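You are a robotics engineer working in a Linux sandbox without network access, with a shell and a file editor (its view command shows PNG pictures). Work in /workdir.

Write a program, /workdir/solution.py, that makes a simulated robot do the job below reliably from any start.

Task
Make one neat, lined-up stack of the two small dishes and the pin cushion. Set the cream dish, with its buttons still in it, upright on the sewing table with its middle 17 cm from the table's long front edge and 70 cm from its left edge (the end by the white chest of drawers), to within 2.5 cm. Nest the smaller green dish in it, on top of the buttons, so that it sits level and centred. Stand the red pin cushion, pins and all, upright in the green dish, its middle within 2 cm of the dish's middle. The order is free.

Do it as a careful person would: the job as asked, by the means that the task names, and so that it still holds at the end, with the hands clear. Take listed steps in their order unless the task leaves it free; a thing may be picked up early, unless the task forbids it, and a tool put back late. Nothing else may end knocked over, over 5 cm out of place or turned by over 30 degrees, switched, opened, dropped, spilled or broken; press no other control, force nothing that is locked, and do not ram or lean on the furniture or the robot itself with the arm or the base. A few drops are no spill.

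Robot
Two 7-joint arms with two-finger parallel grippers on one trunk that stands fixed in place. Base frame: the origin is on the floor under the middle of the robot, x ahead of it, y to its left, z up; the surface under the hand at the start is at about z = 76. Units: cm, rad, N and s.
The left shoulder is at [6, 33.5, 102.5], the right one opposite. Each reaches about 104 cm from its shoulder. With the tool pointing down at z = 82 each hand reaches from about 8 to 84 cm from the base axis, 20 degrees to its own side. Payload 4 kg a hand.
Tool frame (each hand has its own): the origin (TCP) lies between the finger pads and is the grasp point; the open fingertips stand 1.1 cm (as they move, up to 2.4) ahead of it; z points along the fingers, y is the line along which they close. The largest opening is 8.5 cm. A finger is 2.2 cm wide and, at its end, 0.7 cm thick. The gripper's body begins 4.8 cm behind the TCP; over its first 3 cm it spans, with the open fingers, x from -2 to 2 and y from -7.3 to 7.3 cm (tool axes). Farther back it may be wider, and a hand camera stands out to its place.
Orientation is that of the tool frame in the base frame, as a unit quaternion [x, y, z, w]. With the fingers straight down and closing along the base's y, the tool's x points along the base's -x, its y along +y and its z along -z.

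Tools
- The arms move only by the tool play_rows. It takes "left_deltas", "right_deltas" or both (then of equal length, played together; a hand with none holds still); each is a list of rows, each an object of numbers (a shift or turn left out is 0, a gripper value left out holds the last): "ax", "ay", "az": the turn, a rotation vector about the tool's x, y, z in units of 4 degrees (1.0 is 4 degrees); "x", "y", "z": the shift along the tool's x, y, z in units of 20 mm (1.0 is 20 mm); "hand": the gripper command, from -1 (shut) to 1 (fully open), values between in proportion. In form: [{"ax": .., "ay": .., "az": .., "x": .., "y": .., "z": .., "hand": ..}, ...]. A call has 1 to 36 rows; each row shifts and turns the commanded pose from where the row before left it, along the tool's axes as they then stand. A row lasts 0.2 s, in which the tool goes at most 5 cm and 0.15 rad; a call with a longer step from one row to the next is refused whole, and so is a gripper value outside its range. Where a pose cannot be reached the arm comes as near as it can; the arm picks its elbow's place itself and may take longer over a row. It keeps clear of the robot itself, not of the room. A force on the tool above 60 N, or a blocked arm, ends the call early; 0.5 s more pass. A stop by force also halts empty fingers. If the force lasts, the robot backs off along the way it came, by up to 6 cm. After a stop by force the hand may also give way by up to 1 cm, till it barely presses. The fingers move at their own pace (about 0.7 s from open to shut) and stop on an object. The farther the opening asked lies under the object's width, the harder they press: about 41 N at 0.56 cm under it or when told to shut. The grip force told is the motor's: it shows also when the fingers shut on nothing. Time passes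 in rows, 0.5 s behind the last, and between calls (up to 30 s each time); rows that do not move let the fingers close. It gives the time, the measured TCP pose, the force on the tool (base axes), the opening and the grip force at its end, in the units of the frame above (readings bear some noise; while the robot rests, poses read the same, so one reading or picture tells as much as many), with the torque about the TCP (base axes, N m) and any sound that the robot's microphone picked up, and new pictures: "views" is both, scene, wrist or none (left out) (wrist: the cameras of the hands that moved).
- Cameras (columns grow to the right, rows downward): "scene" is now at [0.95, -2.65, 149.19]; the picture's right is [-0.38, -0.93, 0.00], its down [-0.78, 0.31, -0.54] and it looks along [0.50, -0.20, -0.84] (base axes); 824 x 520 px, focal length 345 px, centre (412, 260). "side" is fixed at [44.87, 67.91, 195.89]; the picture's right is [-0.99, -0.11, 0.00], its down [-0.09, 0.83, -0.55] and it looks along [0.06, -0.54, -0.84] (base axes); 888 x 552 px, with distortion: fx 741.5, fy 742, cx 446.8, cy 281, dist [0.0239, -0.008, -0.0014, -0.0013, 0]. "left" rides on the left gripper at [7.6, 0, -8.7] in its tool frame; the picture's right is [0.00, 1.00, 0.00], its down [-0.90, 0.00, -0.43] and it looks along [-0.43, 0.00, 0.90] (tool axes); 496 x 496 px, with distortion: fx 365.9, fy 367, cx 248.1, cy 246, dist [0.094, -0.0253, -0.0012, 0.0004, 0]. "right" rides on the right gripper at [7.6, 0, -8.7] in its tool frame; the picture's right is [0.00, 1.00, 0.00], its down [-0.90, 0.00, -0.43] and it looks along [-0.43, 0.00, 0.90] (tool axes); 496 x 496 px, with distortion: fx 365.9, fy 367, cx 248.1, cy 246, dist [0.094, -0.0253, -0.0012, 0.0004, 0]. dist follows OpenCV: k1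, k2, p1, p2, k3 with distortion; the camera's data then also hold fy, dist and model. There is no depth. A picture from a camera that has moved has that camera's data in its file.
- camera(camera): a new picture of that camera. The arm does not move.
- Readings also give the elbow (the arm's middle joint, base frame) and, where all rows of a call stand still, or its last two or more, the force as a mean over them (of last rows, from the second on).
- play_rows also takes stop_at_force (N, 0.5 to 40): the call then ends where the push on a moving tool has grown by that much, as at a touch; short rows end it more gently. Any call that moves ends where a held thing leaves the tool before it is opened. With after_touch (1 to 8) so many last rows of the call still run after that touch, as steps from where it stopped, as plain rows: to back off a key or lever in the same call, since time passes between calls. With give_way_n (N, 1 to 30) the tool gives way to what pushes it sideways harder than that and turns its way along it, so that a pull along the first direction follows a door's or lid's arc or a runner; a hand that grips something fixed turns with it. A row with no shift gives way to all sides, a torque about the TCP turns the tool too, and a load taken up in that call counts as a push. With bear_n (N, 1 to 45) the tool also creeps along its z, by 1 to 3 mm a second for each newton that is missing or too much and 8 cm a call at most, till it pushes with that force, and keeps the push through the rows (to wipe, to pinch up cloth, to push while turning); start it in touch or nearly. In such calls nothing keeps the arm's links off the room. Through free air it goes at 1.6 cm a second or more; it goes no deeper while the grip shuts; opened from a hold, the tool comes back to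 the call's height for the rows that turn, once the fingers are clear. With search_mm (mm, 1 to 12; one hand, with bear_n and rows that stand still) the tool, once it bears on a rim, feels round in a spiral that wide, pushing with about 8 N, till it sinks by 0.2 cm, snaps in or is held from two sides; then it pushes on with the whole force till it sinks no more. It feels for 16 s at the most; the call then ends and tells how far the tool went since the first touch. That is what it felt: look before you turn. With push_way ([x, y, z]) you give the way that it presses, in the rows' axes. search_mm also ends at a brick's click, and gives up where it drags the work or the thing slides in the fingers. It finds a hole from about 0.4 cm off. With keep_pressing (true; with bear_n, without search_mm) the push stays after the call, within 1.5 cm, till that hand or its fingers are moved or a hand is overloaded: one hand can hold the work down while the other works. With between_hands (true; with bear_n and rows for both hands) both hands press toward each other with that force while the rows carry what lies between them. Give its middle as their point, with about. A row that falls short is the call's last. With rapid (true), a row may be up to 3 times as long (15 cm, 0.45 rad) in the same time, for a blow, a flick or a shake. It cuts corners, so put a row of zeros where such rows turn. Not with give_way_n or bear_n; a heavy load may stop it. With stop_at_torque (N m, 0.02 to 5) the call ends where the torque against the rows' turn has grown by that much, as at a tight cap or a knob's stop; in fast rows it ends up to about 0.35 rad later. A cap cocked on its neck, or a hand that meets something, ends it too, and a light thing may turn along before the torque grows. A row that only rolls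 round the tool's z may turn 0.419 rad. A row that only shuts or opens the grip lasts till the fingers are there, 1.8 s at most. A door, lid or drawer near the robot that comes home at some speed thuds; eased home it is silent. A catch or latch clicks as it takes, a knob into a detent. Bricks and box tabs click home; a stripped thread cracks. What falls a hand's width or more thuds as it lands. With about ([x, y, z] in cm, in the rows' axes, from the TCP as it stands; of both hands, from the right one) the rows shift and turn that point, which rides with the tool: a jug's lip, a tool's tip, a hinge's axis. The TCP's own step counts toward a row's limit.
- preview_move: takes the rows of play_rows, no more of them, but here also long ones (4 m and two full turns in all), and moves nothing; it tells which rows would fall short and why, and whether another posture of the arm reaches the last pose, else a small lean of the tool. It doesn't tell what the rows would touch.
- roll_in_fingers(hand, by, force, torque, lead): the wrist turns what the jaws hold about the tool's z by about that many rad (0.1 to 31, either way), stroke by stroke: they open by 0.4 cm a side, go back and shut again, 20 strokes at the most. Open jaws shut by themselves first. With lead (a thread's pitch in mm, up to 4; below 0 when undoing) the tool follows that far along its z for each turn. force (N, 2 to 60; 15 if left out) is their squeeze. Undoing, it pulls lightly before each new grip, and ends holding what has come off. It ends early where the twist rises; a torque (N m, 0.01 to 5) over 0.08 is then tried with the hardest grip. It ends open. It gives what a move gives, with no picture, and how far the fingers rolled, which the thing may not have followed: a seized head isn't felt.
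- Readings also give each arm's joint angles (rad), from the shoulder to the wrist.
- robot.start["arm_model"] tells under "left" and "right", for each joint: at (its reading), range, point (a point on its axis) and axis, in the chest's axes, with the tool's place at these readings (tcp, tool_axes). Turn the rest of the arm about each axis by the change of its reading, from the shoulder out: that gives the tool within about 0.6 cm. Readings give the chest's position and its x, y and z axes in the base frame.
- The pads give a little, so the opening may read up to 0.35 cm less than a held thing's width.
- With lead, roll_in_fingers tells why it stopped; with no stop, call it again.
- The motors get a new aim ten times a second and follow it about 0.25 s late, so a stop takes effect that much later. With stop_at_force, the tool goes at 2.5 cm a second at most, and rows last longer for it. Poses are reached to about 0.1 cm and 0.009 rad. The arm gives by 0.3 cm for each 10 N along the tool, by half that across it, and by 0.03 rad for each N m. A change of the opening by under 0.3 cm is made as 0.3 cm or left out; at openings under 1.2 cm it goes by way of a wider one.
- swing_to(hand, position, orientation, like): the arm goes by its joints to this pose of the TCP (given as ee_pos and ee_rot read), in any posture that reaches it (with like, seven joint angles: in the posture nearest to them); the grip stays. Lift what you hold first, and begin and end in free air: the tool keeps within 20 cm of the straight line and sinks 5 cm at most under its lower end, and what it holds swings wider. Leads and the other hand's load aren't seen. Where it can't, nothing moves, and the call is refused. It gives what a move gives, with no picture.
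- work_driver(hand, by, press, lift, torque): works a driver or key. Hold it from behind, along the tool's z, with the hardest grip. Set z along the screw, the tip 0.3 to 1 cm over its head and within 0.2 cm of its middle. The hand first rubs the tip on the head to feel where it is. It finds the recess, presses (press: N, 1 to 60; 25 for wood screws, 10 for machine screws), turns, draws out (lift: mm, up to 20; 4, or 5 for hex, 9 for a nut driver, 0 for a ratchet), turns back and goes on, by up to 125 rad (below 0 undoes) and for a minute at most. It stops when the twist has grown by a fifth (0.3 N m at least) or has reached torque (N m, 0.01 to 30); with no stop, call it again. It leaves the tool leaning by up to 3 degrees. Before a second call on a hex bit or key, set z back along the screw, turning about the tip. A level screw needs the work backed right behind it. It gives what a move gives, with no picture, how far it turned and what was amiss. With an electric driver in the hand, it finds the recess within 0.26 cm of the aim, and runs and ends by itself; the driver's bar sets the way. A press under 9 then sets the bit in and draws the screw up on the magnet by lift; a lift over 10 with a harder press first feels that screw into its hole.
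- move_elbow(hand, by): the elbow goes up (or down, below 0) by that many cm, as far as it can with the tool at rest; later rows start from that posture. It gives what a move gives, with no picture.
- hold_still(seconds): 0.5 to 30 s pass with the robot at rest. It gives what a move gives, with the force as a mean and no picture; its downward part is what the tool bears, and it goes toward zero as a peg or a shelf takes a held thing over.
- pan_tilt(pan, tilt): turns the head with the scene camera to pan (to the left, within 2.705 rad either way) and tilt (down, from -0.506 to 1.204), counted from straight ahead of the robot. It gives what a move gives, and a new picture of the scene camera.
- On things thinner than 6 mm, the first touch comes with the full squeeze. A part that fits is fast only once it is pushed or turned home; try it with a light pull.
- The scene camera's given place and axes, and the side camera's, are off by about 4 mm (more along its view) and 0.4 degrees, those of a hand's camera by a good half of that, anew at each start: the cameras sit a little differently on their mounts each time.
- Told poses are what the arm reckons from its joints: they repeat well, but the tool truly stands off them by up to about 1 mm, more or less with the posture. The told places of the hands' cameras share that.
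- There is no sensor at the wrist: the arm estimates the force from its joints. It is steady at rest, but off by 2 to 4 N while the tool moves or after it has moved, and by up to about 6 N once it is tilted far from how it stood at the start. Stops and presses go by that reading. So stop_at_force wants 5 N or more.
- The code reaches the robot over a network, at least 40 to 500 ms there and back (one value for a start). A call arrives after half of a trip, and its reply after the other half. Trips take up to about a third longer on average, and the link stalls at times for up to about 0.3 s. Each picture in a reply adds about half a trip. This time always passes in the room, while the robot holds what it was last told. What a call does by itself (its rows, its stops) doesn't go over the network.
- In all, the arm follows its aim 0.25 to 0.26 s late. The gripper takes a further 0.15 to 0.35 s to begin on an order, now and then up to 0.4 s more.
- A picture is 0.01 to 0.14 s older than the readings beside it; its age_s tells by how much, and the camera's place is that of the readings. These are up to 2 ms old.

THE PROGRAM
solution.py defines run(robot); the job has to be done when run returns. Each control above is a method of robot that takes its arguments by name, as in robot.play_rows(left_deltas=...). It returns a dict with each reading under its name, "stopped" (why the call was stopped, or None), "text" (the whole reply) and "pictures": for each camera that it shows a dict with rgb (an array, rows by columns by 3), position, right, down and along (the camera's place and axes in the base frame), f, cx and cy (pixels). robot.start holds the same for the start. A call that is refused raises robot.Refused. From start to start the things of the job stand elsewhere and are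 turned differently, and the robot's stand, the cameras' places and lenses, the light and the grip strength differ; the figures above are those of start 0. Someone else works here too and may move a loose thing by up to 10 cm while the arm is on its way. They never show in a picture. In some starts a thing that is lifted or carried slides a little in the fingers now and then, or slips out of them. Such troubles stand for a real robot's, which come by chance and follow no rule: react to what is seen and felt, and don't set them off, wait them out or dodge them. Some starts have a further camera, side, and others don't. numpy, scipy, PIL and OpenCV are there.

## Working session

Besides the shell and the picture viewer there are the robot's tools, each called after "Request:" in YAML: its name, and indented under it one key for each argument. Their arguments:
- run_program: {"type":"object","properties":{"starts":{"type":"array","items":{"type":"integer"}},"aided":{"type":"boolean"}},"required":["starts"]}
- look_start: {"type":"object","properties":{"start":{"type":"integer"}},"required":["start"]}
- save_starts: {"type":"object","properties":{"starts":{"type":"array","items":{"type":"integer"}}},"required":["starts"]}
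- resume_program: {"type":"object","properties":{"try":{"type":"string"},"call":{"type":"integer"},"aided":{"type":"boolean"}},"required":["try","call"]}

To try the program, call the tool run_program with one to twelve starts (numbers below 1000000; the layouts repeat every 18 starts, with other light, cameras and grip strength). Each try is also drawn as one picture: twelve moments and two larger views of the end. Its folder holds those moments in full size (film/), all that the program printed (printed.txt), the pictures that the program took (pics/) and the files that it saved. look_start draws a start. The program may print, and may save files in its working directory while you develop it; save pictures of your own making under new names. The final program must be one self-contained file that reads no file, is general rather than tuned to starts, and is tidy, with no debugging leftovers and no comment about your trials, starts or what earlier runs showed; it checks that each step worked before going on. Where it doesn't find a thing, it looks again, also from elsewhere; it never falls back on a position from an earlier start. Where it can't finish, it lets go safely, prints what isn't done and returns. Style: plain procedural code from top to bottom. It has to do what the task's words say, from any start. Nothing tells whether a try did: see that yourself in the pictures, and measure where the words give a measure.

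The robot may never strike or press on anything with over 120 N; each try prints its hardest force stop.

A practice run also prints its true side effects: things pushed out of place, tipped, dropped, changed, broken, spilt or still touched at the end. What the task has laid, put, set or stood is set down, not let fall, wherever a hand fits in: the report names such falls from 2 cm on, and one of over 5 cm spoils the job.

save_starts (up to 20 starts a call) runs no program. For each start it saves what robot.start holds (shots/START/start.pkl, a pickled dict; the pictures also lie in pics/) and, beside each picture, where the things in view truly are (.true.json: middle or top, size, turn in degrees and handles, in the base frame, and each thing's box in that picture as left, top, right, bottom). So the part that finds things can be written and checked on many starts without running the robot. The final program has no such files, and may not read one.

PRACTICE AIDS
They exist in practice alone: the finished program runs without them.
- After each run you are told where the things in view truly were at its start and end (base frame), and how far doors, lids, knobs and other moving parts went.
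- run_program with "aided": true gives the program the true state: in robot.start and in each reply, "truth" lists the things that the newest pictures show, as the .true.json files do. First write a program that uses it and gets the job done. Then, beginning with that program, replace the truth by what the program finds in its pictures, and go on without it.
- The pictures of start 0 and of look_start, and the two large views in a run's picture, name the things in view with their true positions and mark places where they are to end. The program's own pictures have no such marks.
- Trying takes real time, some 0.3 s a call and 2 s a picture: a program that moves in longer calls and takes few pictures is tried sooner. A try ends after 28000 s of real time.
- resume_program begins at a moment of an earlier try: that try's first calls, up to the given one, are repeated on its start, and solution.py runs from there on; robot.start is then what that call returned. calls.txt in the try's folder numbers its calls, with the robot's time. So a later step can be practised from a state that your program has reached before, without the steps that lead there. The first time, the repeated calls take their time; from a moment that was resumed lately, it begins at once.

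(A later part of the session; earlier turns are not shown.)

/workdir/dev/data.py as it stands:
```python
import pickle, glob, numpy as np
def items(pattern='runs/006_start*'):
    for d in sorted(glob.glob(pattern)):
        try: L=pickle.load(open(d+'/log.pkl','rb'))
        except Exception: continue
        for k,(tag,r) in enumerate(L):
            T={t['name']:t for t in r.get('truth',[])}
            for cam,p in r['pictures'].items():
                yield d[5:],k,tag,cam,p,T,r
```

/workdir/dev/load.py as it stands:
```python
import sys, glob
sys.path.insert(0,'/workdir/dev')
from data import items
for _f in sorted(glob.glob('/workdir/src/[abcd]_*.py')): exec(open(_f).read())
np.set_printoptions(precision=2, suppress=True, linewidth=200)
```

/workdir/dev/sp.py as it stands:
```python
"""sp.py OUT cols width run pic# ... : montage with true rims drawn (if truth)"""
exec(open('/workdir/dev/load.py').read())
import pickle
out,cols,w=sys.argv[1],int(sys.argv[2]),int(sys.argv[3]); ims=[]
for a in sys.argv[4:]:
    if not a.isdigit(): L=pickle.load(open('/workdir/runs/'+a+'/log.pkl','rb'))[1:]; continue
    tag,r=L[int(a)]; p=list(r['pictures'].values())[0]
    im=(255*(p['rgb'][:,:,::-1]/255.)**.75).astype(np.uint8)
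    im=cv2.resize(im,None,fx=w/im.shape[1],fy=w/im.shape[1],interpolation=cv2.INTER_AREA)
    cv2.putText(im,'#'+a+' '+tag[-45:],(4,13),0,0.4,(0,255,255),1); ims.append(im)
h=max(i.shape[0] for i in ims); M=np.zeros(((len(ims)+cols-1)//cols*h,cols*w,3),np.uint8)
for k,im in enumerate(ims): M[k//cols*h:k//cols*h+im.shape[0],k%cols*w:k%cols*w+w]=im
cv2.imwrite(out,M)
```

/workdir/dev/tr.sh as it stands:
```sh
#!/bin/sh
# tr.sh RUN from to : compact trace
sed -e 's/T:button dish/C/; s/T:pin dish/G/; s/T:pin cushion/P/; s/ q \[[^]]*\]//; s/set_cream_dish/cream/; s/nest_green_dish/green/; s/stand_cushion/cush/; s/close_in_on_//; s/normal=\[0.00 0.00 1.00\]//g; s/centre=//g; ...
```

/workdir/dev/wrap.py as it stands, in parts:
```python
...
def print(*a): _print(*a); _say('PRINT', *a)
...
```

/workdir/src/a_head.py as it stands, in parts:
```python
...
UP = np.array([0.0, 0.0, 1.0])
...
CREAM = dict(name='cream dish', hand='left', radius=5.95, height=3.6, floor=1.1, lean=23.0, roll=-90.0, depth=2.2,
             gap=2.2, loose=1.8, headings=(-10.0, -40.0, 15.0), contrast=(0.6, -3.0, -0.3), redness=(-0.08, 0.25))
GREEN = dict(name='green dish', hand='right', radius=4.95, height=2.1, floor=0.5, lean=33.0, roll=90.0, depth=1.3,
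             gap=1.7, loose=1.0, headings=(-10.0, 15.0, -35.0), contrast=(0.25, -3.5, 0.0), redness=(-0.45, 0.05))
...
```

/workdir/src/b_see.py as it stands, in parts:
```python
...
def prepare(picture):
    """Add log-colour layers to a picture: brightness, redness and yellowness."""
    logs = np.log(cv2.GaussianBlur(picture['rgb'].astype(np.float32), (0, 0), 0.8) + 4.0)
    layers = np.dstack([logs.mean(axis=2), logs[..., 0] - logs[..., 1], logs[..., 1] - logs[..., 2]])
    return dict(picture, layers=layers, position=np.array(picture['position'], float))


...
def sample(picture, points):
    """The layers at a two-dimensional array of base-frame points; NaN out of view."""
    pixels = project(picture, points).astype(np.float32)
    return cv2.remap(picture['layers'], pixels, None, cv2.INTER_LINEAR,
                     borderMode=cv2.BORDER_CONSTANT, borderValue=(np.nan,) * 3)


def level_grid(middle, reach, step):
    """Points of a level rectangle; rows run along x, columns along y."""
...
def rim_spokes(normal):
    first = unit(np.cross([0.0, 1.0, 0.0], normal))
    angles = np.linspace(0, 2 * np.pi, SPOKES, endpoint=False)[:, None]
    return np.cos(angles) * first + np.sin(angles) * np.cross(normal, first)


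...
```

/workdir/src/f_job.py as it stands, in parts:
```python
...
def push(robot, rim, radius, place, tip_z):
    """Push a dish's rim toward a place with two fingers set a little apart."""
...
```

Request:
run_program:
  starts: [0,1,2,4]
  aided: true

```text
start 0: the program ran to its end; ended at 327 s after 211 calls; force stops 0; side effects: pin cushion tipped; picture: runs/011_start0/film.png
truly, at the start (base frame, cm): button dish middle [76.0, 19.0, 77.8], turned -90.0 degrees; sewing table top [33.5, -40.0, 76.0], turned -90.0 degrees; pin dish middle [67.9, -17.4, 77.1], turned 172.0 degrees; pin cushion middle [81.4, -23.5, 78.3], turned -90.0 degrees; jersey swatch middle [54.0, 14.4, 76.0], its own corners [[47.5, 18.5, 76.0], [47.9, 10.0, 76.0], [60.4, 10.3, 76.0], [60.0, 18.8, 76.0]], 100% lying open; fabric offcut middle [54.5, 22.2, 76.1], its own corners [[49.7, 23.2, 76.1], [50.1, 20.8, 76.1], [59.3, 21.3, 76.1], [58.8, 23.8, 76.1]], 100% lying open; fabric offcut middle [54.4, 26.1, 76.1], its own corners [[50.0, 28.3, 76.1], [49.8, 25.8, 76.1], [58.8, 24.0, 76.1], [59.0, 26.5, 76.1]], 100% lying open; tailors chalk middle [65.3, 13.5, 76.3], turned -90.0 degrees; tailors chalk middle [65.3, 19.6, 76.3], turned -60.0 degrees; woven swatch middle [54.5, 3.4, 76.1], its own corners [[48.6, 8.3, 76.1], [47.9, -0.1, 76.1], [60.3, -1.5, 76.1], [61.0, 6.9, 76.1]], 100% lying open; tweezers middle [63.8, -2.0, 76.4], turned -90.0 degrees; needle air button middle [69.6, -34.0, 98.3], slid to -0.0 (shut 0.0, open 0.3); tweezer leg middle [63.2, -1.2, 76.4], turned to -0.0 degrees (shut 0.0, open 5.0); lint brush middle [67.1, 1.8, 76.5], turned -85.0 degrees; button middle [73.8, 18.3, 76.9], turned 110.0 degrees; button middle [74.6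, 20.9, 76.9], turned 60.0 degrees
truly, at the end (base frame, cm): button dish middle [37.6, 0.1, 77.8], turned 172.0 degrees; sewing table top [33.5, -40.0, 76.0], turned -90.0 degrees; pin dish middle [37.5, 0.1, 78.2], turned -61.0 degrees; pin cushion middle [46.6, -1.4, 78.7], turned 52.0 degrees; green tension dial middle [69.0, -49.9, 102.6], turned to -0.0 degrees (shut -60.0, open 60.0); yellow tension dial middle [69.0, -52.5, 102.6], turned to -0.0 degrees (shut -60.0, open 60.0); red tension dial middle [69.0, -47.2, 102.6], turned to -0.0 degrees (shut -60.0, open 60.0); blue tension dial middle [69.0, -55.1, 102.6], turned to -0.0 degrees (shut -60.0, open 60.0); pedal middle [54.2, -70.0, 79.7], turned to -0.0 degrees (shut 0.0, open 12.0); front cover middle [61.7, -53.0, 78.6], turned to 90.0 degrees (shut 0.0, open 90.0)
truly, parts that move: needle air button slides from 0 (shut) to 3 (open) mm: -0 at the start, -0 to -0 on the way, -0 at the end; tweezer leg turns from 0 (shut) to 5 (open) degrees: -0 at the start, -0 to -0 on the way, -0 at the end; foot pressure dial turns from -60 (shut) to 60 (open) degrees: -0 at the start, -0 to -0 on the way, -0 at the end; red tension dial turns from -60 (shut) to 60 (open) degrees: -0 at the start, -0 to -0 on the way, -0 at the end; green tension dial turns from -60 (shut) to 60 (open) degrees: -0 at the start, -0 to -0 on the way, -0 at the end; feed dog slides from -3 (shut) to 3 (open) mm: 0 at the start, 0 to 0 on the way, 0 at the end; presser foot slides from -1 (shut) to 5 (open) mm: -0 at the start, -0 to -0 on the way, -0 at the end; yellow tension dial turns from -60 (shut) to 60 (open) degrees: -0 at the start, -0 to -0 on the way, -0 at the end
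FAULT ('drop', 'cream', 35) at 30.3
The cream dish has slipped out of the fingers.
FAULT ('drop', 'green', 32) at 28.7
The green dish has slipped out of the fingers.
FAULT ('drop', 'cushion', 25) at 21.9
Not done: stand the pin cushion (the pin cushion is out of reach).

start 1: the program ran to its end; ended at 501 s after 261 calls; force stops 0; side effects: none; picture: runs/011_start1/film.png
truly, at the start (base frame, cm): button dish middle [76.0, 19.0, 77.8], turned -90.0 degrees; sewing table top [33.5, -40.0, 76.0], turned -90.0 degrees; pin dish middle [69.4, -18.6, 77.1], turned -175.0 degrees; pin cushion middle [81.4, -23.5, 78.3], turned -90.0 degrees; foot pressure dial middle [75.8, -29.3, 101.8], turned to -0.0 degrees (shut -60.0, open 60.0); fabric offcut middle [54.5, 22.2, 76.1], its own corners [[49.7, 23.2, 76.1], [50.1, 20.8, 76.1], [59.3, 21.3, 76.1], [58.8, 23.8, 76.1]], 100% lying open; fabric offcut middle [54.4, 26.1, 76.1], its own corners [[50.0, 28.3, 76.1], [49.8, 25.8, 76.1], [58.8, 24.0, 76.1], [59.0, 26.5, 76.1]], 100% lying open; woven swatch middle [54.0, -8.1, 76.1], its own corners [[47.4, -4.1, 76.1], [48.0, -12.6, 76.1], [60.5, -12.0, 76.1], [59.9, -3.6, 76.1]], 100% lying open; jersey swatch middle [54.0, 14.4, 76.0], its own corners [[47.5, 18.5, 76.0], [47.9, 10.0, 76.0], [60.4, 10.3, 76.0], [60.0, 18.8, 76.0]], 100% lying open; needle bar middle [72.1, -38.8, 92.7], slid to 0.0 (shut 0.0, open 2.5); tailors chalk middle [65.3, 19.6, 76.3], turned -60.0 degrees; feed dog middle [72.0, -38.5, 86.9], slid to 0.0 (shut -0.3, open 0.3); pink thread middle [76.7, -39.5, 107.5]; red tension dial middle [69.0, -47.2, 102.6], turned to -0.0 degrees (shut -60.0, open 60.0); tailors chalk middle [65.3, 13.5, 76.3], turned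 -90.0 degrees; presser foot middle [73.8, -38.6, 88.7], slid to -0.0 (shut -0.1, open 0.5)
truly, at the end (base frame, cm): button dish middle [38.0, -0.2, 77.8], turned 153.0 degrees; sewing table top [33.5, -40.0, 76.0], turned -90.0 degrees; pin dish middle [49.8, -8.0, 77.2], turned -9.0 degrees; pin cushion middle [81.4, -23.5, 78.3], turned -90.0 degrees; green tension dial middle [69.0, -49.9, 102.6], turned to -0.0 degrees (shut -60.0, open 60.0); yellow tension dial middle [69.0, -52.5, 102.6], turned to -0.0 degrees (shut -60.0, open 60.0); red tension dial middle [69.0, -47.2, 102.6], turned to -0.0 degrees (shut -60.0, open 60.0); blue tension dial middle [69.0, -55.1, 102.6], turned to -0.0 degrees (shut -60.0, open 60.0); pedal middle [54.2, -70.0, 79.7], turned to -0.0 degrees (shut 0.0, open 12.0); front cover middle [61.7, -53.0, 78.6], turned to 90.0 degrees (shut 0.0, open 90.0)
truly, parts that move: foot pressure dial turns from -60 (shut) to 60 (open) degrees: -0 at the start, -0 to -0 on the way, -0 at the end; needle bar slides from 0 (shut) to 25 (open) mm: 0 at the start, 0 to 0 on the way, 0 at the end; feed dog slides from -3 (shut) to 3 (open) mm: 0 at the start, 0 to 0 on the way, 0 at the end; red tension dial turns from -60 (shut) to 60 (open) degrees: -0 at the start, -0 to -0 on the way, -0 at the end; presser foot slides from -1 (shut) to 5 (open) mm: -0 at the start, -0 to -0 on the way, -0 at the end; tweezer leg turns from 0 (shut) to 5 (open) degrees: -0 at the start, -0 to -0 on the way, -0 at the end; green tension dial turns from -60 (shut) to 60 (open) degrees: -0 at the start, -0 to -0 on the way, -0 at the end; yellow tension dial turns from -60 (shut) to 60 (open) degrees: -0 at the start, -0 to -0 on the way, -0 at the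 end
FAULT ('slid', 'cream', 8) at 7.0
FAULT ('slid', 'green', 15) at 14.3
The green dish has slipped out of the fingers.
The green dish is not where it was, or the way to it is not free.
The green dish is not where it was, or the way to it is not free.
The green dish is not where it was, or the way to it is not free.
The green dish is not where it was, or the way to it is not free.
The green dish is not where it was, or the way to it is not free.
The green dish is not where it was, or the way to it is not free.
The green dish is not where it was, or the way to it is not free.
The green dish is not where it was, or the way to it is not free.
Not done: nest the green dish, stand the pin cushion (10 tries failed).

start 2: the program ran to its end; ended at 305 s after 184 calls; force stops 0; side effects: none; picture: runs/011_start2/film.png
truly, at the start (base frame, cm): button dish middle [86.0, 14.0, 77.8], turned -90.0 degrees; sewing table top [43.5, -45.0, 76.0], turned -90.0 degrees; pin dish middle [78.3, -20.8, 77.1], turned 97.0 degrees; pin cushion middle [91.4, -28.5, 78.3], turned -90.0 degrees; woven swatch middle [64.0, -13.1, 76.1], its own corners [[57.4, -9.1, 76.1], [58.0, -17.6, 76.1], [70.5, -17.0, 76.1], [69.9, -8.6, 76.1]], 100% lying open; needle air button middle [79.6, -39.0, 98.3], slid to -0.0 (shut 0.0, open 0.3)
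truly, at the end (base frame, cm): button dish middle [47.9, -5.3, 77.8], turned -166.0 degrees; sewing table top [43.5, -45.0, 76.0], turned -90.0 degrees; pin dish middle [48.0, -5.5, 78.2], turned -154.0 degrees; pin cushion middle [91.4, -28.5, 78.3], turned -90.0 degrees
truly, parts that move: needle air button slides from 0 (shut) to 3 (open) mm: -0 at the start, -0 to -0 on the way, -0 at the end; tweezer leg turns from 0 (shut) to 5 (open) degrees: -0 at the start, -0 to -0 on the way, -0 at the end; foot pressure dial turns from -60 (shut) to 60 (open) degrees: -0 at the start, -0 to -0 on the way, -0 at the end
FAULT ('drop', 'green', 10) at 9.1
The green dish has slipped out of the fingers.
The green dish is not where it was, or the way to it is not free.
The green dish is not where it was, or the way to it is not free.
The green dish is not where it was, or the way to it is not free.
The green dish is not where it was, or the way to it is not free.
The green dish is not where it was, or the way to it is not free.
The green dish is not where it was, or the way to it is not free.
Not done: nest the green dish, stand the pin cushion (it found no way there; nothing moved).

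start 4: the program ran to its end; ended at 251 s after 153 calls; force stops 0; side effects: none; picture: runs/011_start4/film.png
truly, at the start (base frame, cm): button dish middle [76.0, 19.0, 77.8], turned -90.0 degrees; sewing table top [33.5, -40.0, 76.0], turned -90.0 degrees; pin dish middle [67.5, -21.2, 77.1], turned -166.0 degrees; pin cushion middle [81.4, -23.5, 78.3], turned -90.0 degrees; needle air button middle [69.6, -34.0, 98.3], slid to -0.0 (shut 0.0, open 0.3); red tension dial middle [69.0, -47.2, 102.6], turned to -0.0 degrees (shut -60.0, open 60.0); needle bar middle [72.1, -38.8, 92.7], slid to 0.0 (shut 0.0, open 2.5); foot pressure dial middle [75.8, -29.3, 101.8], turned to -0.0 degrees (shut -60.0, open 60.0); green tension dial middle [69.0, -49.9, 102.6], turned to -0.0 degrees (shut -60.0, open 60.0); feed dog middle [72.0, -38.5, 86.9], slid to 0.0 (shut -0.3, open 0.3); presser foot middle [73.8, -38.6, 88.7], slid to -0.0 (shut -0.1, open 0.5); yellow tension dial middle [69.0, -52.5, 102.6], turned to -0.0 degrees (shut -60.0, open 60.0); pink thread middle [76.7, -39.5, 107.5]; woven swatch middle [54.0, -8.1, 76.1], its own corners [[47.4, -4.1, 76.1], [48.0, -12.6, 76.1], [60.5, -12.0, 76.1], [59.9, -3.6, 76.1]], 100% lying open; blue tension dial middle [69.0, -55.1, 102.6], turned to -0.0 degrees (shut -60.0, open 60.0); jersey swatch middle [54.0, 14.4, 76.0], its own corners [[47.5, 18.5, 76.0], [47.9, 10.0, 76.0], [60.4, 10.3, 76.0], [60.0, 18.8, 76.0]], 100% lying open
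truly, at the end (base frame, cm): button dish middle [35.6, 1.6, 77.8], turned -160.0 degrees; sewing table top [33.5, -40.0, 76.0], turned -90.0 degrees; pin dish middle [35.5, 1.8, 78.2], turned -58.0 degrees; pin cushion middle [43.9, -4.4, 78.3], turned 60.0 degrees; green tension dial middle [69.0, -49.9, 102.6], turned to -0.0 degrees (shut -60.0, open 60.0); yellow tension dial middle [69.0, -52.5, 102.6], turned to -0.0 degrees (shut -60.0, open 60.0); red tension dial middle [69.0, -47.2, 102.6], turned to -0.0 degrees (shut -60.0, open 60.0); blue tension dial middle [69.0, -55.1, 102.6], turned to -0.0 degrees (shut -60.0, open 60.0); pedal middle [54.2, -70.0, 79.7], turned to -0.0 degrees (shut 0.0, open 12.0); front cover middle [61.7, -53.0, 78.6], turned to 90.0 degrees (shut 0.0, open 90.0)
truly, parts that move: needle air button slides from 0 (shut) to 3 (open) mm: -0 at the start, -0 to -0 on the way, -0 at the end; red tension dial turns from -60 (shut) to 60 (open) degrees: -0 at the start, -0 to -0 on the way, -0 at the end; needle bar slides from 0 (shut) to 25 (open) mm: 0 at the start, 0 to 0 on the way, 0 at the end; foot pressure dial turns from -60 (shut) to 60 (open) degrees: -0 at the start, -0 to -0 on the way, -0 at the end; green tension dial turns from -60 (shut) to 60 (open) degrees: -0 at the start, -0 to -0 on the way, -0 at the end; feed dog slides from -3 (shut) to 3 (open) mm: 0 at the start, 0 to 0 on the way, 0 at the end; presser foot slides from -1 (shut) to 5 (open) mm: -0 at the start, -0 to -0 on the way, -0 at the end; yellow tension dial turns from -60 (shut) to 60 (open) degrees: -0 at the start, -0 to -0 on the way, -0 at the end
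FAULT ('goal', 'green', [-2.5, 2, 0])
FAULT ('drop', 'cushion', 11) at 9.2
The pin cushion has slipped out of the fingers.
Not done: stand the pin cushion (the pin cushion is out of reach).
```

```bash
cd /workdir; python dev/dig.py '011_*' | cut -c1-900; dev/tr.sh 011_start0 186 212 | sed 's/C \[[^P]*P/P/' | cut -c1-170
```

```text
011_start0 e0.90 e1.00 goal [37.91 0.01] 19>set the c 34"T ('drop', 'cream', 35) at 30.3" 37"cream dish has slipped out of the finger" 47>set the c 79>nest the  94"T ('drop', 'green', 32) at 28.7" 97"green dish has slipped out of the finger" 105>nest the  144>stand the 171"T ('drop', 'cushion', 25) at 21.9" 188 STOP(P>put_down) 196>line up t 209>stand the 211"done: stand the pin cushion (the pin cus"
011_start1 e0.98 e0.99 goal [37.90 0.02] 19>set the c 40"T ('slid', 'cream', 8) at 7.0" 50>set the c 78>nest the  99"T ('slid', 'green', 15) at 14.3" 100 STOP(G>put_down) 109>nest the  133 STOP(G>bos>bos>carry slip) 133"green dish has slipped out of the finger" 142>nest the  150 none 150"green dish is not where it was, or the w" 157>nest the  165 none 165"green dish is not where it was, or the w" 173>nest the  179 none 179"green dish is not where it was, or the w" 187>nest the  193 none 193"green dish is not where it was, or the w" 201>nest the  209 none 209"green dish is not where it was, or the w" 211 NA(G>take>back_off) 216>nest the  222 none 222"green dish is not where it was, or the w" 230>nest the  238 none 238"green dish is not where it was, or the w" 246>nest the  254 none 254"green dish is not where it was, or the w" 261>nest the  261"done: nest the green dish, stand the pin"
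011_start2 e0.98 e1.00 goal [48.02 -5.36] 18>set the c 54>nest the  79"T ('drop', 'green', 10) at 9.1" 82"green dish has slipped out of the finger" 91>nest the  95 none 95"green dish is not where it was, or the w" 101>nest the  107 none 107"green dish is not where it was, or the w" 113>nest the  118 none 118"green dish is not where it was, or the w" 124>nest the  128 none 128"green dish is not where it was, or the w" 135>nest the  139 none 139"green dish is not where it was, or the w" 145>nest the  149 none 149"green dish is not where it was, or the w" 156>nest the  REFUSED swing_to nest_green_dish>park>swing it found no way there; nothing moved 182"done: nest the green dish, stand the pin"
011_start4 e0.95 e1.00 goal [38.16 -0.21] 19>set the c 55>nest the  94"T ('goal', 'green', [-2.5, 2, 0])" 94>line up t 105>stand the 140"T ('drop', 'cushion', 11) at 9.2" 143"pin cushion has slipped out of the finge" 151>stand the 153"done: stand the pin cushion (the pin cus"
186 265.6 cush>bring_over_stack>bring_over_stack>carry r [37.18, -0.6, 83.61] F [0.8, 4.1, 0.0] gap 5.91 10.8 
187 pic#73 right P [37.2, 0.8, 81.0] t34
 measure_slide -> [0.18 0.00 0.01]
188 268.6 cush>put_down r [37.15, -0.54, 81.36] F [-1.1, 5.0, 1.7] gap 5.91 11.2 stopped in row 10 (right hand): the force on the tool changed by as much as was asked; th
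 NOT ARRIVED, wanted [37.18 -0.60 80.62]
189 269.8 cush>put_down>let_go>grip r [37.15, -0.54, 81.35] F [-0.7, 4.7, 0.4] gap 7.66 0.1 
190 272.7 cush>put_down>let_go>back_off r [37.15, -5.89, 84.26] F [-1.0, 5.6, -1.5] gap 7.66 0.2 
191 274.2 cush>put_down>let_go>back_off r [37.2, -8.53, 85.67] F [-1.9, 6.2, -0.3] gap 8.51 0.1 
192 275.7 cush>park r [37.18, -8.5, 99.97] F [-1.8, 3.4, -0.3] gap 8.51 0.0 
193 285.8 cush>park>swing r [28.01, -49.99, 107.97] F [0.5, -0.9, -0.5] gap 8.51 0.0 
194 289.5 survey>look_down_at r [32.63, 0.53, 98.29] F [0.5, -0.8, 0.9] gap 8.51 0.0 
195 pic#74 right P [37.8, 1.2, 78.7] t37
 locate_dish -> {[28.21 3.38 79.72] n[-0.01 -0.03 1.00] share=0.99}
 locate_cushion -> None
 see_stack -> ({[28.21 3.38 79.60] share=0.99}, {[28.04 3.49 79.32] n[-0.01 -0.03 1.00] share=1.00}, None)
196 292.9 survey>park>swing r [27.96, -50.06, 108.01] F [1.0, 1.7, -1.2] gap 8.51 0.1 
 steps_left -> (line up the stack, stand the pin cushion)
197 296.5 push>swing l [20.5, 6.0, 100.82] F [0.4, -1.1, 0.9] gap 8.48 0.1 
198 298.6 push l [20.72, 6.03, 87.73] F [1.3, -0.4, 0.1] gap 4.79 0.2 
199 302.0 push l [20.59, 6.04, 80.92] F [0.7, -0.1, 1.3] gap 4.79 0.1 
200 309.8 push l [30.44, 2.63, 80.88] F [0.3, -0.3, 1.9] gap 4.79 0.4 
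201 311.2 push l [31.54, 2.19, 80.9] F [-0.2, -0.3, 2.8] gap 4.79 0.8 
202 312.6 push l [30.17, 2.75, 80.86] F [1.3, -1.0, 1.2] gap 4.79 0.1 
203 314.5 push l [30.16, 2.73, 92.89] F [1.8, 0.0, 0.2] gap 4.79 0.1 
204 315.5 push>park l [30.14, 2.74, 100.02] F [-0.1, -1.4, 0.9] gap 8.48 0.1 
205 318.6 push>park>swing l [28.04, 49.97, 108.0] F [1.1, -1.2, 0.7] gap 8.48 0.1 
206 322.4 survey>look_down_at r [32.62, 0.55, 97.84] F [-0.8, 0.3, -0.1] gap 8.51 0.1 
207 pic#75 right P [46.6, -1.4, 78.7] t37
 locate_dish -> {[37.36 0.07 79.77] n[0.00 -0.01 1.00] share=0.99}
 locate_cushion -> None
 see_stack -> ({[37.36 0.07 79.60] share=0.99}, {[37.25 0.15 79.37] n[0.00 -0.01 1.00] share=0.99}, None)
208 323.4 survey>park r [32.58, 0.45, 100.06] F [0.6, 0.6, -1.0] gap 8.51 0.0 
209 326.6 survey>park>swing r [27.96, -50.07, 108.01] F [0.4, 0.2, 0.7] gap 8.51 0.0 
 steps_left -> (stand the pin cushion)
210 pic#76 scene P [46.6, -1.4, 78.7] t37
211 pic#77 scene P [46.6, -1.4, 78.7] t37
 locate_cushion -> {[48.01 -1.24 78.25] score=0.21}
 seek -> {[48.01 -1.24 78.25] score=0.21}
PRINT Not done: stand the pin cushion (the pin cushion is out of reach).
```

```bash
cd /workdir; dev/tr.sh 011_start0 168 186 | sed 's/G \[[^P]*P/P/' | cut -c1-150; echo;  dev/tr.sh 011_start1 125 152 | sed 's/ P \[.*//' | cut -c1-150; echo; dev/tr.sh 011_start2 79 96 | sed 's/ P \[.*//' | cut -c1-150|grep -v "park\|grip"
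```

```text
168 pic#65 right C [37.8, 0.0, 77.8] t0 P [65.2, -12.4, 80.9] t0
 measure_slide -> [0.28 0.00 -0.09]
169 249.7 cush>bring_over_stack>bring_over_stack>carry r [60.73, -11.1, 81.37] F [2.1, 4.2, -1.6] gap 6.34 8.6 
170 pic#66 right C [37.8, 0.0, 77.8] t0 P [61.5, -10.8, 80.8] t0
 measure_slide -> [0.28 0.00 -0.09]
171 251.3 cush>bring_over_stack>bring_over_stack>carry r [57.24, -9.64, 81.44] F [0.3, 4.9, -0.8] gap 6.34 9.1 
PRINT FAULT ('drop', 'cushion', 25) at 21.9
172 252.5 cush>bring_over_stack>bring_over_stack>carry>still_held>grip r [57.26, -9.65, 81.46] F [0.0, 5.1, 0.1] gap 7.52 0.1 
173 253.6 cush>bring_over_stack>bring_over_stack>carry>still_held r [57.25, -9.65, 81.44] F [0.0, 5.0, 0.1] gap 7.52 0.1 
174 255.7 cush>bring_over_stack>bring_over_stack>carry>still_held>grip r [57.23, -9.63, 81.42] F [-0.2, 4.7, 0.2] gap 6.01 14.1 
175 pic#67 right C [37.8, 0.0, 77.8] t0 P [58.2, -8.7, 78.8] t35
 measure_slide -> [0.18 0.00 0.00]
176 257.4 cush>bring_over_stack>bring_over_stack>carry r [53.69, -8.18, 81.59] F [1.1, 5.1, -0.6] gap 5.91 11.1 
177 pic#68 right C [37.8, 0.0, 77.8] t0 P [54.3, -6.9, 79.0] t34
 measure_slide -> [0.18 0.00 -0.09]
178 259.0 cush>bring_over_stack>bring_over_stack>carry r [50.31, -6.41, 81.47] F [-0.5, 4.2, -0.1] gap 5.91 11.9 
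179 pic#69 right C [37.8, 0.0, 77.8] t0 P [50.4, -5.0, 78.8] t35
 measure_slide -> [0.18 0.00 0.01]
180 pic#70 scene C [37.8, 0.0, 77.8] t0 P [50.4, -5.0, 78.8] t35
 choose_heading -> 90.00
181 260.8 cush>bring_over_stack>bring_over_stack>carry r [50.22, -6.42, 83.62] F [-1.0, 5.1, -1.9] gap 5.91 11.3 
182 262.2 cush>bring_over_stack>bring_over_stack>carry r [45.94, -4.47, 83.63] F [-0.1, 3.7, -0.8] gap 5.91 11.4 
183 pic#71 right C [37.8, 0.0, 77.8] t0 P [46.0, -3.0, 81.0] t35
 measure_slide -> [0.18 0.00 0.11]
184 263.9 cush>bring_over_stack>bring_over_stack>carry r [41.67, -2.61, 83.6] F [0.9, 2.8, -0.8] gap 5.91 10.7 
185 pic#72 right C [33.6, 1.4, 77.8] t0 P [41.7, -1.2, 81.0] t34
 measure_slide -> [0.18 0.00 0.01]
186 265.6 cush>bring_over_stack>bring_over_stack>carry r [37.18, -0.6, 83.61] F [0.8, 4.1, 0.0] gap 5.91 10.8 

125 pic#48 right C [38.0, -0.2, 77.8] t0 G [49.8, -7.4, 79.9] t2
 measure_slide -> [0.00 0.00 -0.10]
126 219.0 green>bring_over_stack>bring_over_stack>carry r [46.28, -11.41, 81.6] F [1.4, -0.5, -0.7] gap 0.52 33.2 
127 pic#49 right C [38.0, -0.2, 77.8] t0 G [49.9, -7.4, 79.7] t1
 measure_slide -> [-0.02 0.00 -0.00]
128 221.0 green>bring_over_stack>bring_over_stack>carry r [47.54, -12.18, 81.63] F [-1.4, 0.4, -0.7] gap 0.52 33.1 
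129 pic#50 right C [38.0, -0.2, 77.8] t0 G [49.8, -7.3, 79.7] t1
 measure_slide -> [-0.02 0.00 0.05]
130 222.9 green>bring_over_stack>bring_over_stack>carry r [49.22, -12.87, 81.78] F [1.2, -1.5, -1.2] gap 0.52 32.8 
131 pic#51 right C [38.0, -0.2, 77.8] t0 G [49.7, -7.5, 79.9] t2
 measure_slide -> [-0.02 0.00 0.05]
132 pic#52 scene C [38.0, -0.2, 77.8] t0 G [49.7, -7.5, 79.9] t2
 choose_heading -> 85.00
133 225.2 green>bring_over_stack>bring_over_stack>carry r [49.26, -12.83, 83.78] F [0.6, -1.9, 1.2] gap 0.0 27.6 stopped in row 2 (right hand): the he
PRINT The green dish has slipped out of the fingers.
134 226.6 green>put_down>let_go>grip r [49.25, -12.84, 83.76] F [0.6, -1.9, 1.2] gap 1.0 0.0 
135 228.9 green>put_down>let_go>back_off r [49.07, -14.5, 86.27] F [0.2, 0.9, -1.0] gap 1.0 0.0 
136 230.2 green>put_down>let_go>back_off r [48.87, -17.27, 90.51] F [1.1, -0.8, 0.1] gap 1.0 0.0 
137 232.1 green>park r [48.86, -17.28, 99.99] F [0.8, 0.3, -0.1] gap 8.53 0.1 
138 242.1 green>park>swing r [28.05, -49.98, 108.05] F [1.1, -0.8, 0.8] gap 8.53 0.0 
139 246.6 survey>look_down_at r [32.47, 0.36, 97.9] F [0.2, -1.8, -1.2] gap 8.53 0.0 
140 pic#53 right C [38.0, -0.2, 77.8] t0 G [49.8, -8.0, 77.2] t0
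 locate_dish -> {[38.05 -0.16 79.71] n[-0.01 -0.01 1.00] share=1.00}
 locate_cushion -> None
 locate_dish -> None
 see_stack -> ({[38.05 -0.16 79.60] share=1.00}, None, None)
141 248.7 survey>park r [32.42, 0.38, 100.04] F [0.9, -1.9, -1.9] gap 8.53 0.0 
142 252.9 survey>park>swing r [28.09, -50.02, 107.95] F [0.1, -1.0, -0.7] gap 8.53 0.1 
 steps_left -> (nest the green dish, stand the pin cushion)
143 pic#54 scene C [38.0, -0.2, 77.8] t0 G [49.8, -8.0, 77.2] t0
144 pic#55 scene C [38.0, -0.2, 77.8] t0 G [49.8, -8.0, 77.2] t0
 seek -> {[50.49 -7.80 78.10] share=0.62}
 choose_heading -> 10.00
145 257.2 green>take>dish r [34.39, -10.69, 95.68] F [0.3, 0.4, -1.2] gap 8.53 0.1 
146 pic#56 right C [38.0, -0.2, 77.8] t0 G [49.8, -8.0, 77.2] t0
 locate_dish -> {[49.63 -8.01 78.61] n[0.00 0.02 1.00] share=0.69}
147 259.7 green>take>dish r [38.95, -9.87, 87.44] F [0.5, -0.2, 0.7] gap 8.53 0.2 
148 pic#57 right C [38.0, -0.2, 77.8] t0 G [49.8, -8.0, 77.2] t0
 locate_dish -> {[49.56 -8.00 78.56] n[0.02 0.01 1.00] share=0.67}
149 262.5 green>take>dish r [42.22, -9.28, 81.93] F [0.4, 0.1, 0.8] gap 1.64 0.0 
150 pic#58 right C [38.0, -0.2, 77.8] t0 G [49.8, -8.0, 77.2] t0
 locate_dish -> None
PRINT The green dish is not where it was, or the way to it is not free.
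151 265.9 green>take>back_off r [40.59, -9.54, 84.55] F [-0.7, 2.1, -1.6] gap 1.64 0.0 
152 267.2 green>take>back_off r [37.9, -9.98, 88.87] F [1.4, 0.4, -0.4] gap 1.64 0.2 

79 115.0 green>bring_over_stack>bring_over_stack>carry r [56.07, -14.37, 83.68] F [0.6, 0.2, 0.5] gap 0.56 20.6 
PRINT FAULT ('drop', 'green', 10) at 9.1
81 117.2 green>bring_over_stack>bring_over_stack>carry>still_held r [56.08, -14.36, 83.63] F [-0.2, 0.7, 1.4] gap 1.4 0.1 
PRINT The green dish has slipped out of the fingers.
84 121.7 green>put_down>let_go>back_off r [55.93, -15.97, 86.11] F [-0.6, 2.1, 0.8] gap 1.01 0.0 
85 122.9 green>put_down>let_go>back_off r [55.68, -18.72, 90.4] F [1.5, 1.7, 0.8] gap 1.01 0.1 
88 133.8 survey>look_down_at r [42.85, -5.03, 97.98] F [0.5, -1.4, 1.8] gap 8.48 0.0 
89 pic#34 right C [47.9, -5.2, 77.8] t0 G [58.6, -10.7, 77.2] t0
 locate_dish -> {[47.80 -5.28 79.78] n[-0.01 -0.00 1.00] share=1.00}
 locate_cushion -> None
 locate_dish -> {[58.54 -10.73 78.15] n[-0.04 0.01 1.00] share=0.72}
 see_stack -> ({[47.80 -5.28 79.60] share=1.00}, None, None)
 steps_left -> (nest the green dish, stand the pin cushion)
92 pic#35 scene C [47.9, -5.2, 77.8] t0 G [58.6, -10.7, 77.2] t0
93 pic#36 scene C [47.9, -5.2, 77.8] t0 G [58.6, -10.7, 77.2] t0
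 seek -> {[58.21 -10.56 78.10] share=0.60}
 choose_heading -> 20.00
94 143.0 green>take>dish r [42.78, -16.0, 95.84] F [-0.7, -1.1, 2.9] gap 8.48 0.0 
95 pic#37 right C [47.9, -5.2, 77.8] t0 G [58.6, -10.7, 77.2] t0
 locate_dish -> None
PRINT The green dish is not where it was, or the way to it is not free.
96 146.5 green>take>back_off r [41.3, -16.62, 98.33] F [0.4, -0.3, 0.8] gap 8.48 0.1 
```

```bash
cd /workdir; python dev/sp.py v/a.png 4 375 011_start0 66 67 74 77 011_start1 56 58 011_start2 34 37
```

```text
(no output)
```

View /workdir/v/a.png

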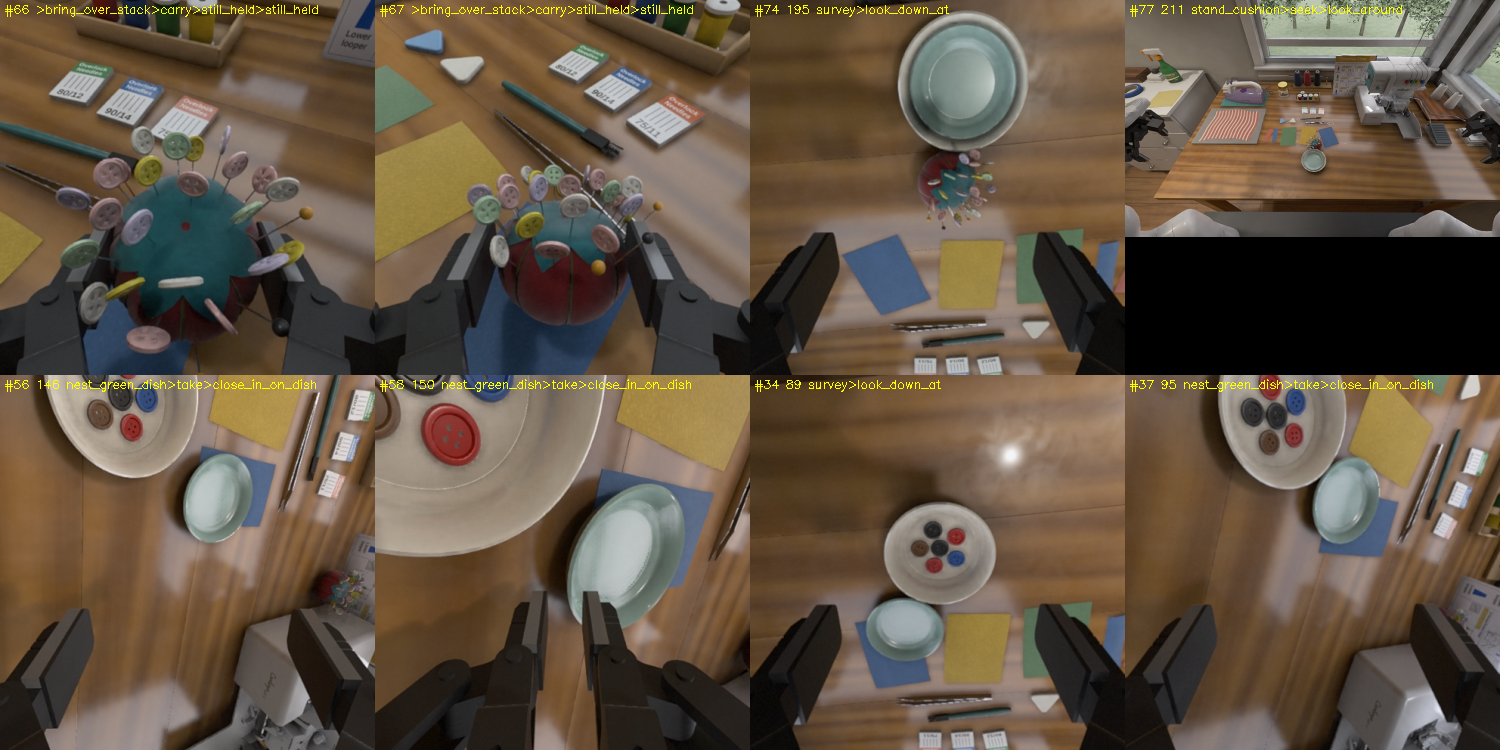

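```bash
cd /workdir
grep -n -B7 -A6 REFUSED runs/011_start2/trace.txt | cut -c1-210 | head -24; cat > dev/t_x.py <<'E'
exec(open('/workdir/dev/load.py').read())
import collections
R=collections.defaultdict(list)
for run,k,tag,cam,p,T,r in items('runs/0[01]*_start*'):
    if k%3 or not any(x in tag for x in ('close_in_on_dish','survey','seek')): continue
    P=prepare(p); kind='scene' if cam=='scene' else 'hand'
    for th,name,dz in ((CREAM,'button dish',1.8),(GREEN,'pin dish',1.05)):
        if name in T and T[name]['centre'][2]<78:
            L=sample(P,np.array(T[name]['centre'])+UP*dz+rim_spokes(UP)[None]*(th['radius']-(.9 if kind=='scene' else .6)))[0]
            if np.isfinite(L).all() and (kind=='scene' or np.linalg.norm(P['position']-T[name]['centre'])<38) and not(th is CREAM and T.get('pin dish',{'centre':[0,0,99]})['centre'][2]>77.9): R[kind,name].append(np.median(L,0))
    if 'sewing table' in T:
        top=np.array(T['sewing table']['top'])
        for name,d in (('blue',(20.5,31.9)),('yellow',(21,43.4)),('greensw',(20.5,54.4)),('wood',(8,28))):
            L=sample(P,level_grid(top+[d[0],d[1],0],2,.5)).reshape(-1,3)
            if np.isfinite(L).all(): R[kind,name].append(np.median(L,0))
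for k,v in sorted(R.items()):
    v=np.array(v); print(k,len(v),'L',np.percentile(v[:,0],[5,50,95]),'R',np.percentile(v[:,1],[1,10,50,90,99]),'Y',np.percentile(v[:,2],[1,10,50,90,99]))
E
python dev/t_x.py
```

```text
286-177 pic#70 right T:button dish [47.9, -5.2, 77.8] t0 T:pin dish [47.9, -5.3, 81.8] t2 T:pin cushion [91.4, -28.5, 78.3] t0
287-      measure_slide -> [0.00 0.00 -0.05]
288-178 286.6 nest_green_dish r [47.41, -10.2, 81.96] F [1.2, 0.2, 1.9] gap 0.56 20.9 q [0.5, 0.7, 0.5, 2.0, 1.9, -0.9, 0.8] 
289-179 288.1 nest_green_dish>let_go>grip r [47.39, -10.26, 82.0] F [0.3, -0.4, 3.5] gap 1.01 0.0 q [0.5, 0.7, 0.5, 2.0, 1.9, -0.9, 0.8] 
290-180 290.2 nest_green_dish>let_go>back_off r [47.33, -11.91, 84.51] F [-0.6, 0.7, 0.5] gap 1.01 0.0 q [0.5, 0.6, 0.5, 2.0, 1.9, -0.9, 0.8] 
291-181 291.5 nest_green_dish>let_go>back_off r [47.14, -14.62, 88.77] F [0.0, 1.1, 1.6] gap 1.01 0.1 q [0.4, 0.5, 0.5, 2.0, 2.1, -1.0, 0.7] 
292-182 293.2 nest_green_dish>park r [47.1, -14.74, 99.94] F [-0.3, 0.6, 0.6] gap 8.48 0.1 q [0.5, 0.4, 0.6, 1.8, 2.3, -1.2, 0.4] 
293:REFUSED swing_to nest_green_dish>park>swing it found no way there; nothing moved
294-PRINT Not done: nest the green dish, stand the pin cushion (it found no way there; nothing moved).
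295-183 304.5 give_up>park>swing r [28.02, -49.98, 107.96] F [0.1, -0.5, 0.9] gap 8.48 0.0 q [-0.6, -0.1, 0.1, 1.8, 0.0, 1.4, 2.2] 
('hand', 'blue') 54 L [4.22 4.45 4.91] R [-0.4  -0.34 -0.25 -0.12 -0.07] Y [-0.42 -0.39 -0.3   0.05  0.13]
('hand', 'button dish') 37 L [4.81 4.97 5.14] R [-0.01  0.03  0.08  0.11  0.15] Y [0.06 0.08 0.12 0.16 0.21]
('hand', 'greensw') 40 L [2.86 3.28 4.54] R [-0.3  -0.08  0.08  0.14  0.23] Y [-0.01  0.01  0.07  0.26  0.38]
('hand', 'pin dish') 38 L [4.43 4.68 4.87] R [-0.24 -0.19 -0.16 -0.13 -0.05] Y [0.01 0.02 0.06 0.09 0.13]
('hand', 'wood') 50 L [3.68 4.18 4.53] R [0.15 0.26 0.39 0.42 0.49] Y [0.13 0.24 0.44 0.52 0.69]
('hand', 'yellow') 40 L [4.47 4.61 4.83] R [0.1  0.2  0.24 0.25 0.26] Y [0.38 0.84 0.87 0.94 0.99]
('scene', 'blue') 50 L [4.17 4.3  4.8 ] R [-0.43 -0.38 -0.32 -0.19 -0.05] Y [-0.44 -0.42 -0.36 -0.25  0.06]
('scene', 'button dish') 29 L [4.66 4.81 5.09] R [-0.01  0.03  0.1   0.14  0.21] Y [0.04 0.05 0.13 0.18 0.2 ]
('scene', 'greensw') 50 L [4.29 4.37 4.77] R [-0.37 -0.33 -0.27 -0.23 -0.14] Y [0.29 0.32 0.38 0.42 0.48]
('scene', 'pin dish') 29 L [4.41 4.55 4.79] R [-0.23 -0.21 -0.09 -0.03 -0.03] Y [0.   0.   0.06 0.12 0.12]
('scene', 'wood') 50 L [4.1  4.41 4.71] R [0.13 0.18 0.28 0.43 0.53] Y [0.07 0.1  0.23 0.45 0.46]
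('scene', 'yellow') 50 L [4.44 4.53 4.85] R [0.11 0.18 0.25 0.28 0.35] Y [0.87 0.91 0.97 1.02 1.07]
```

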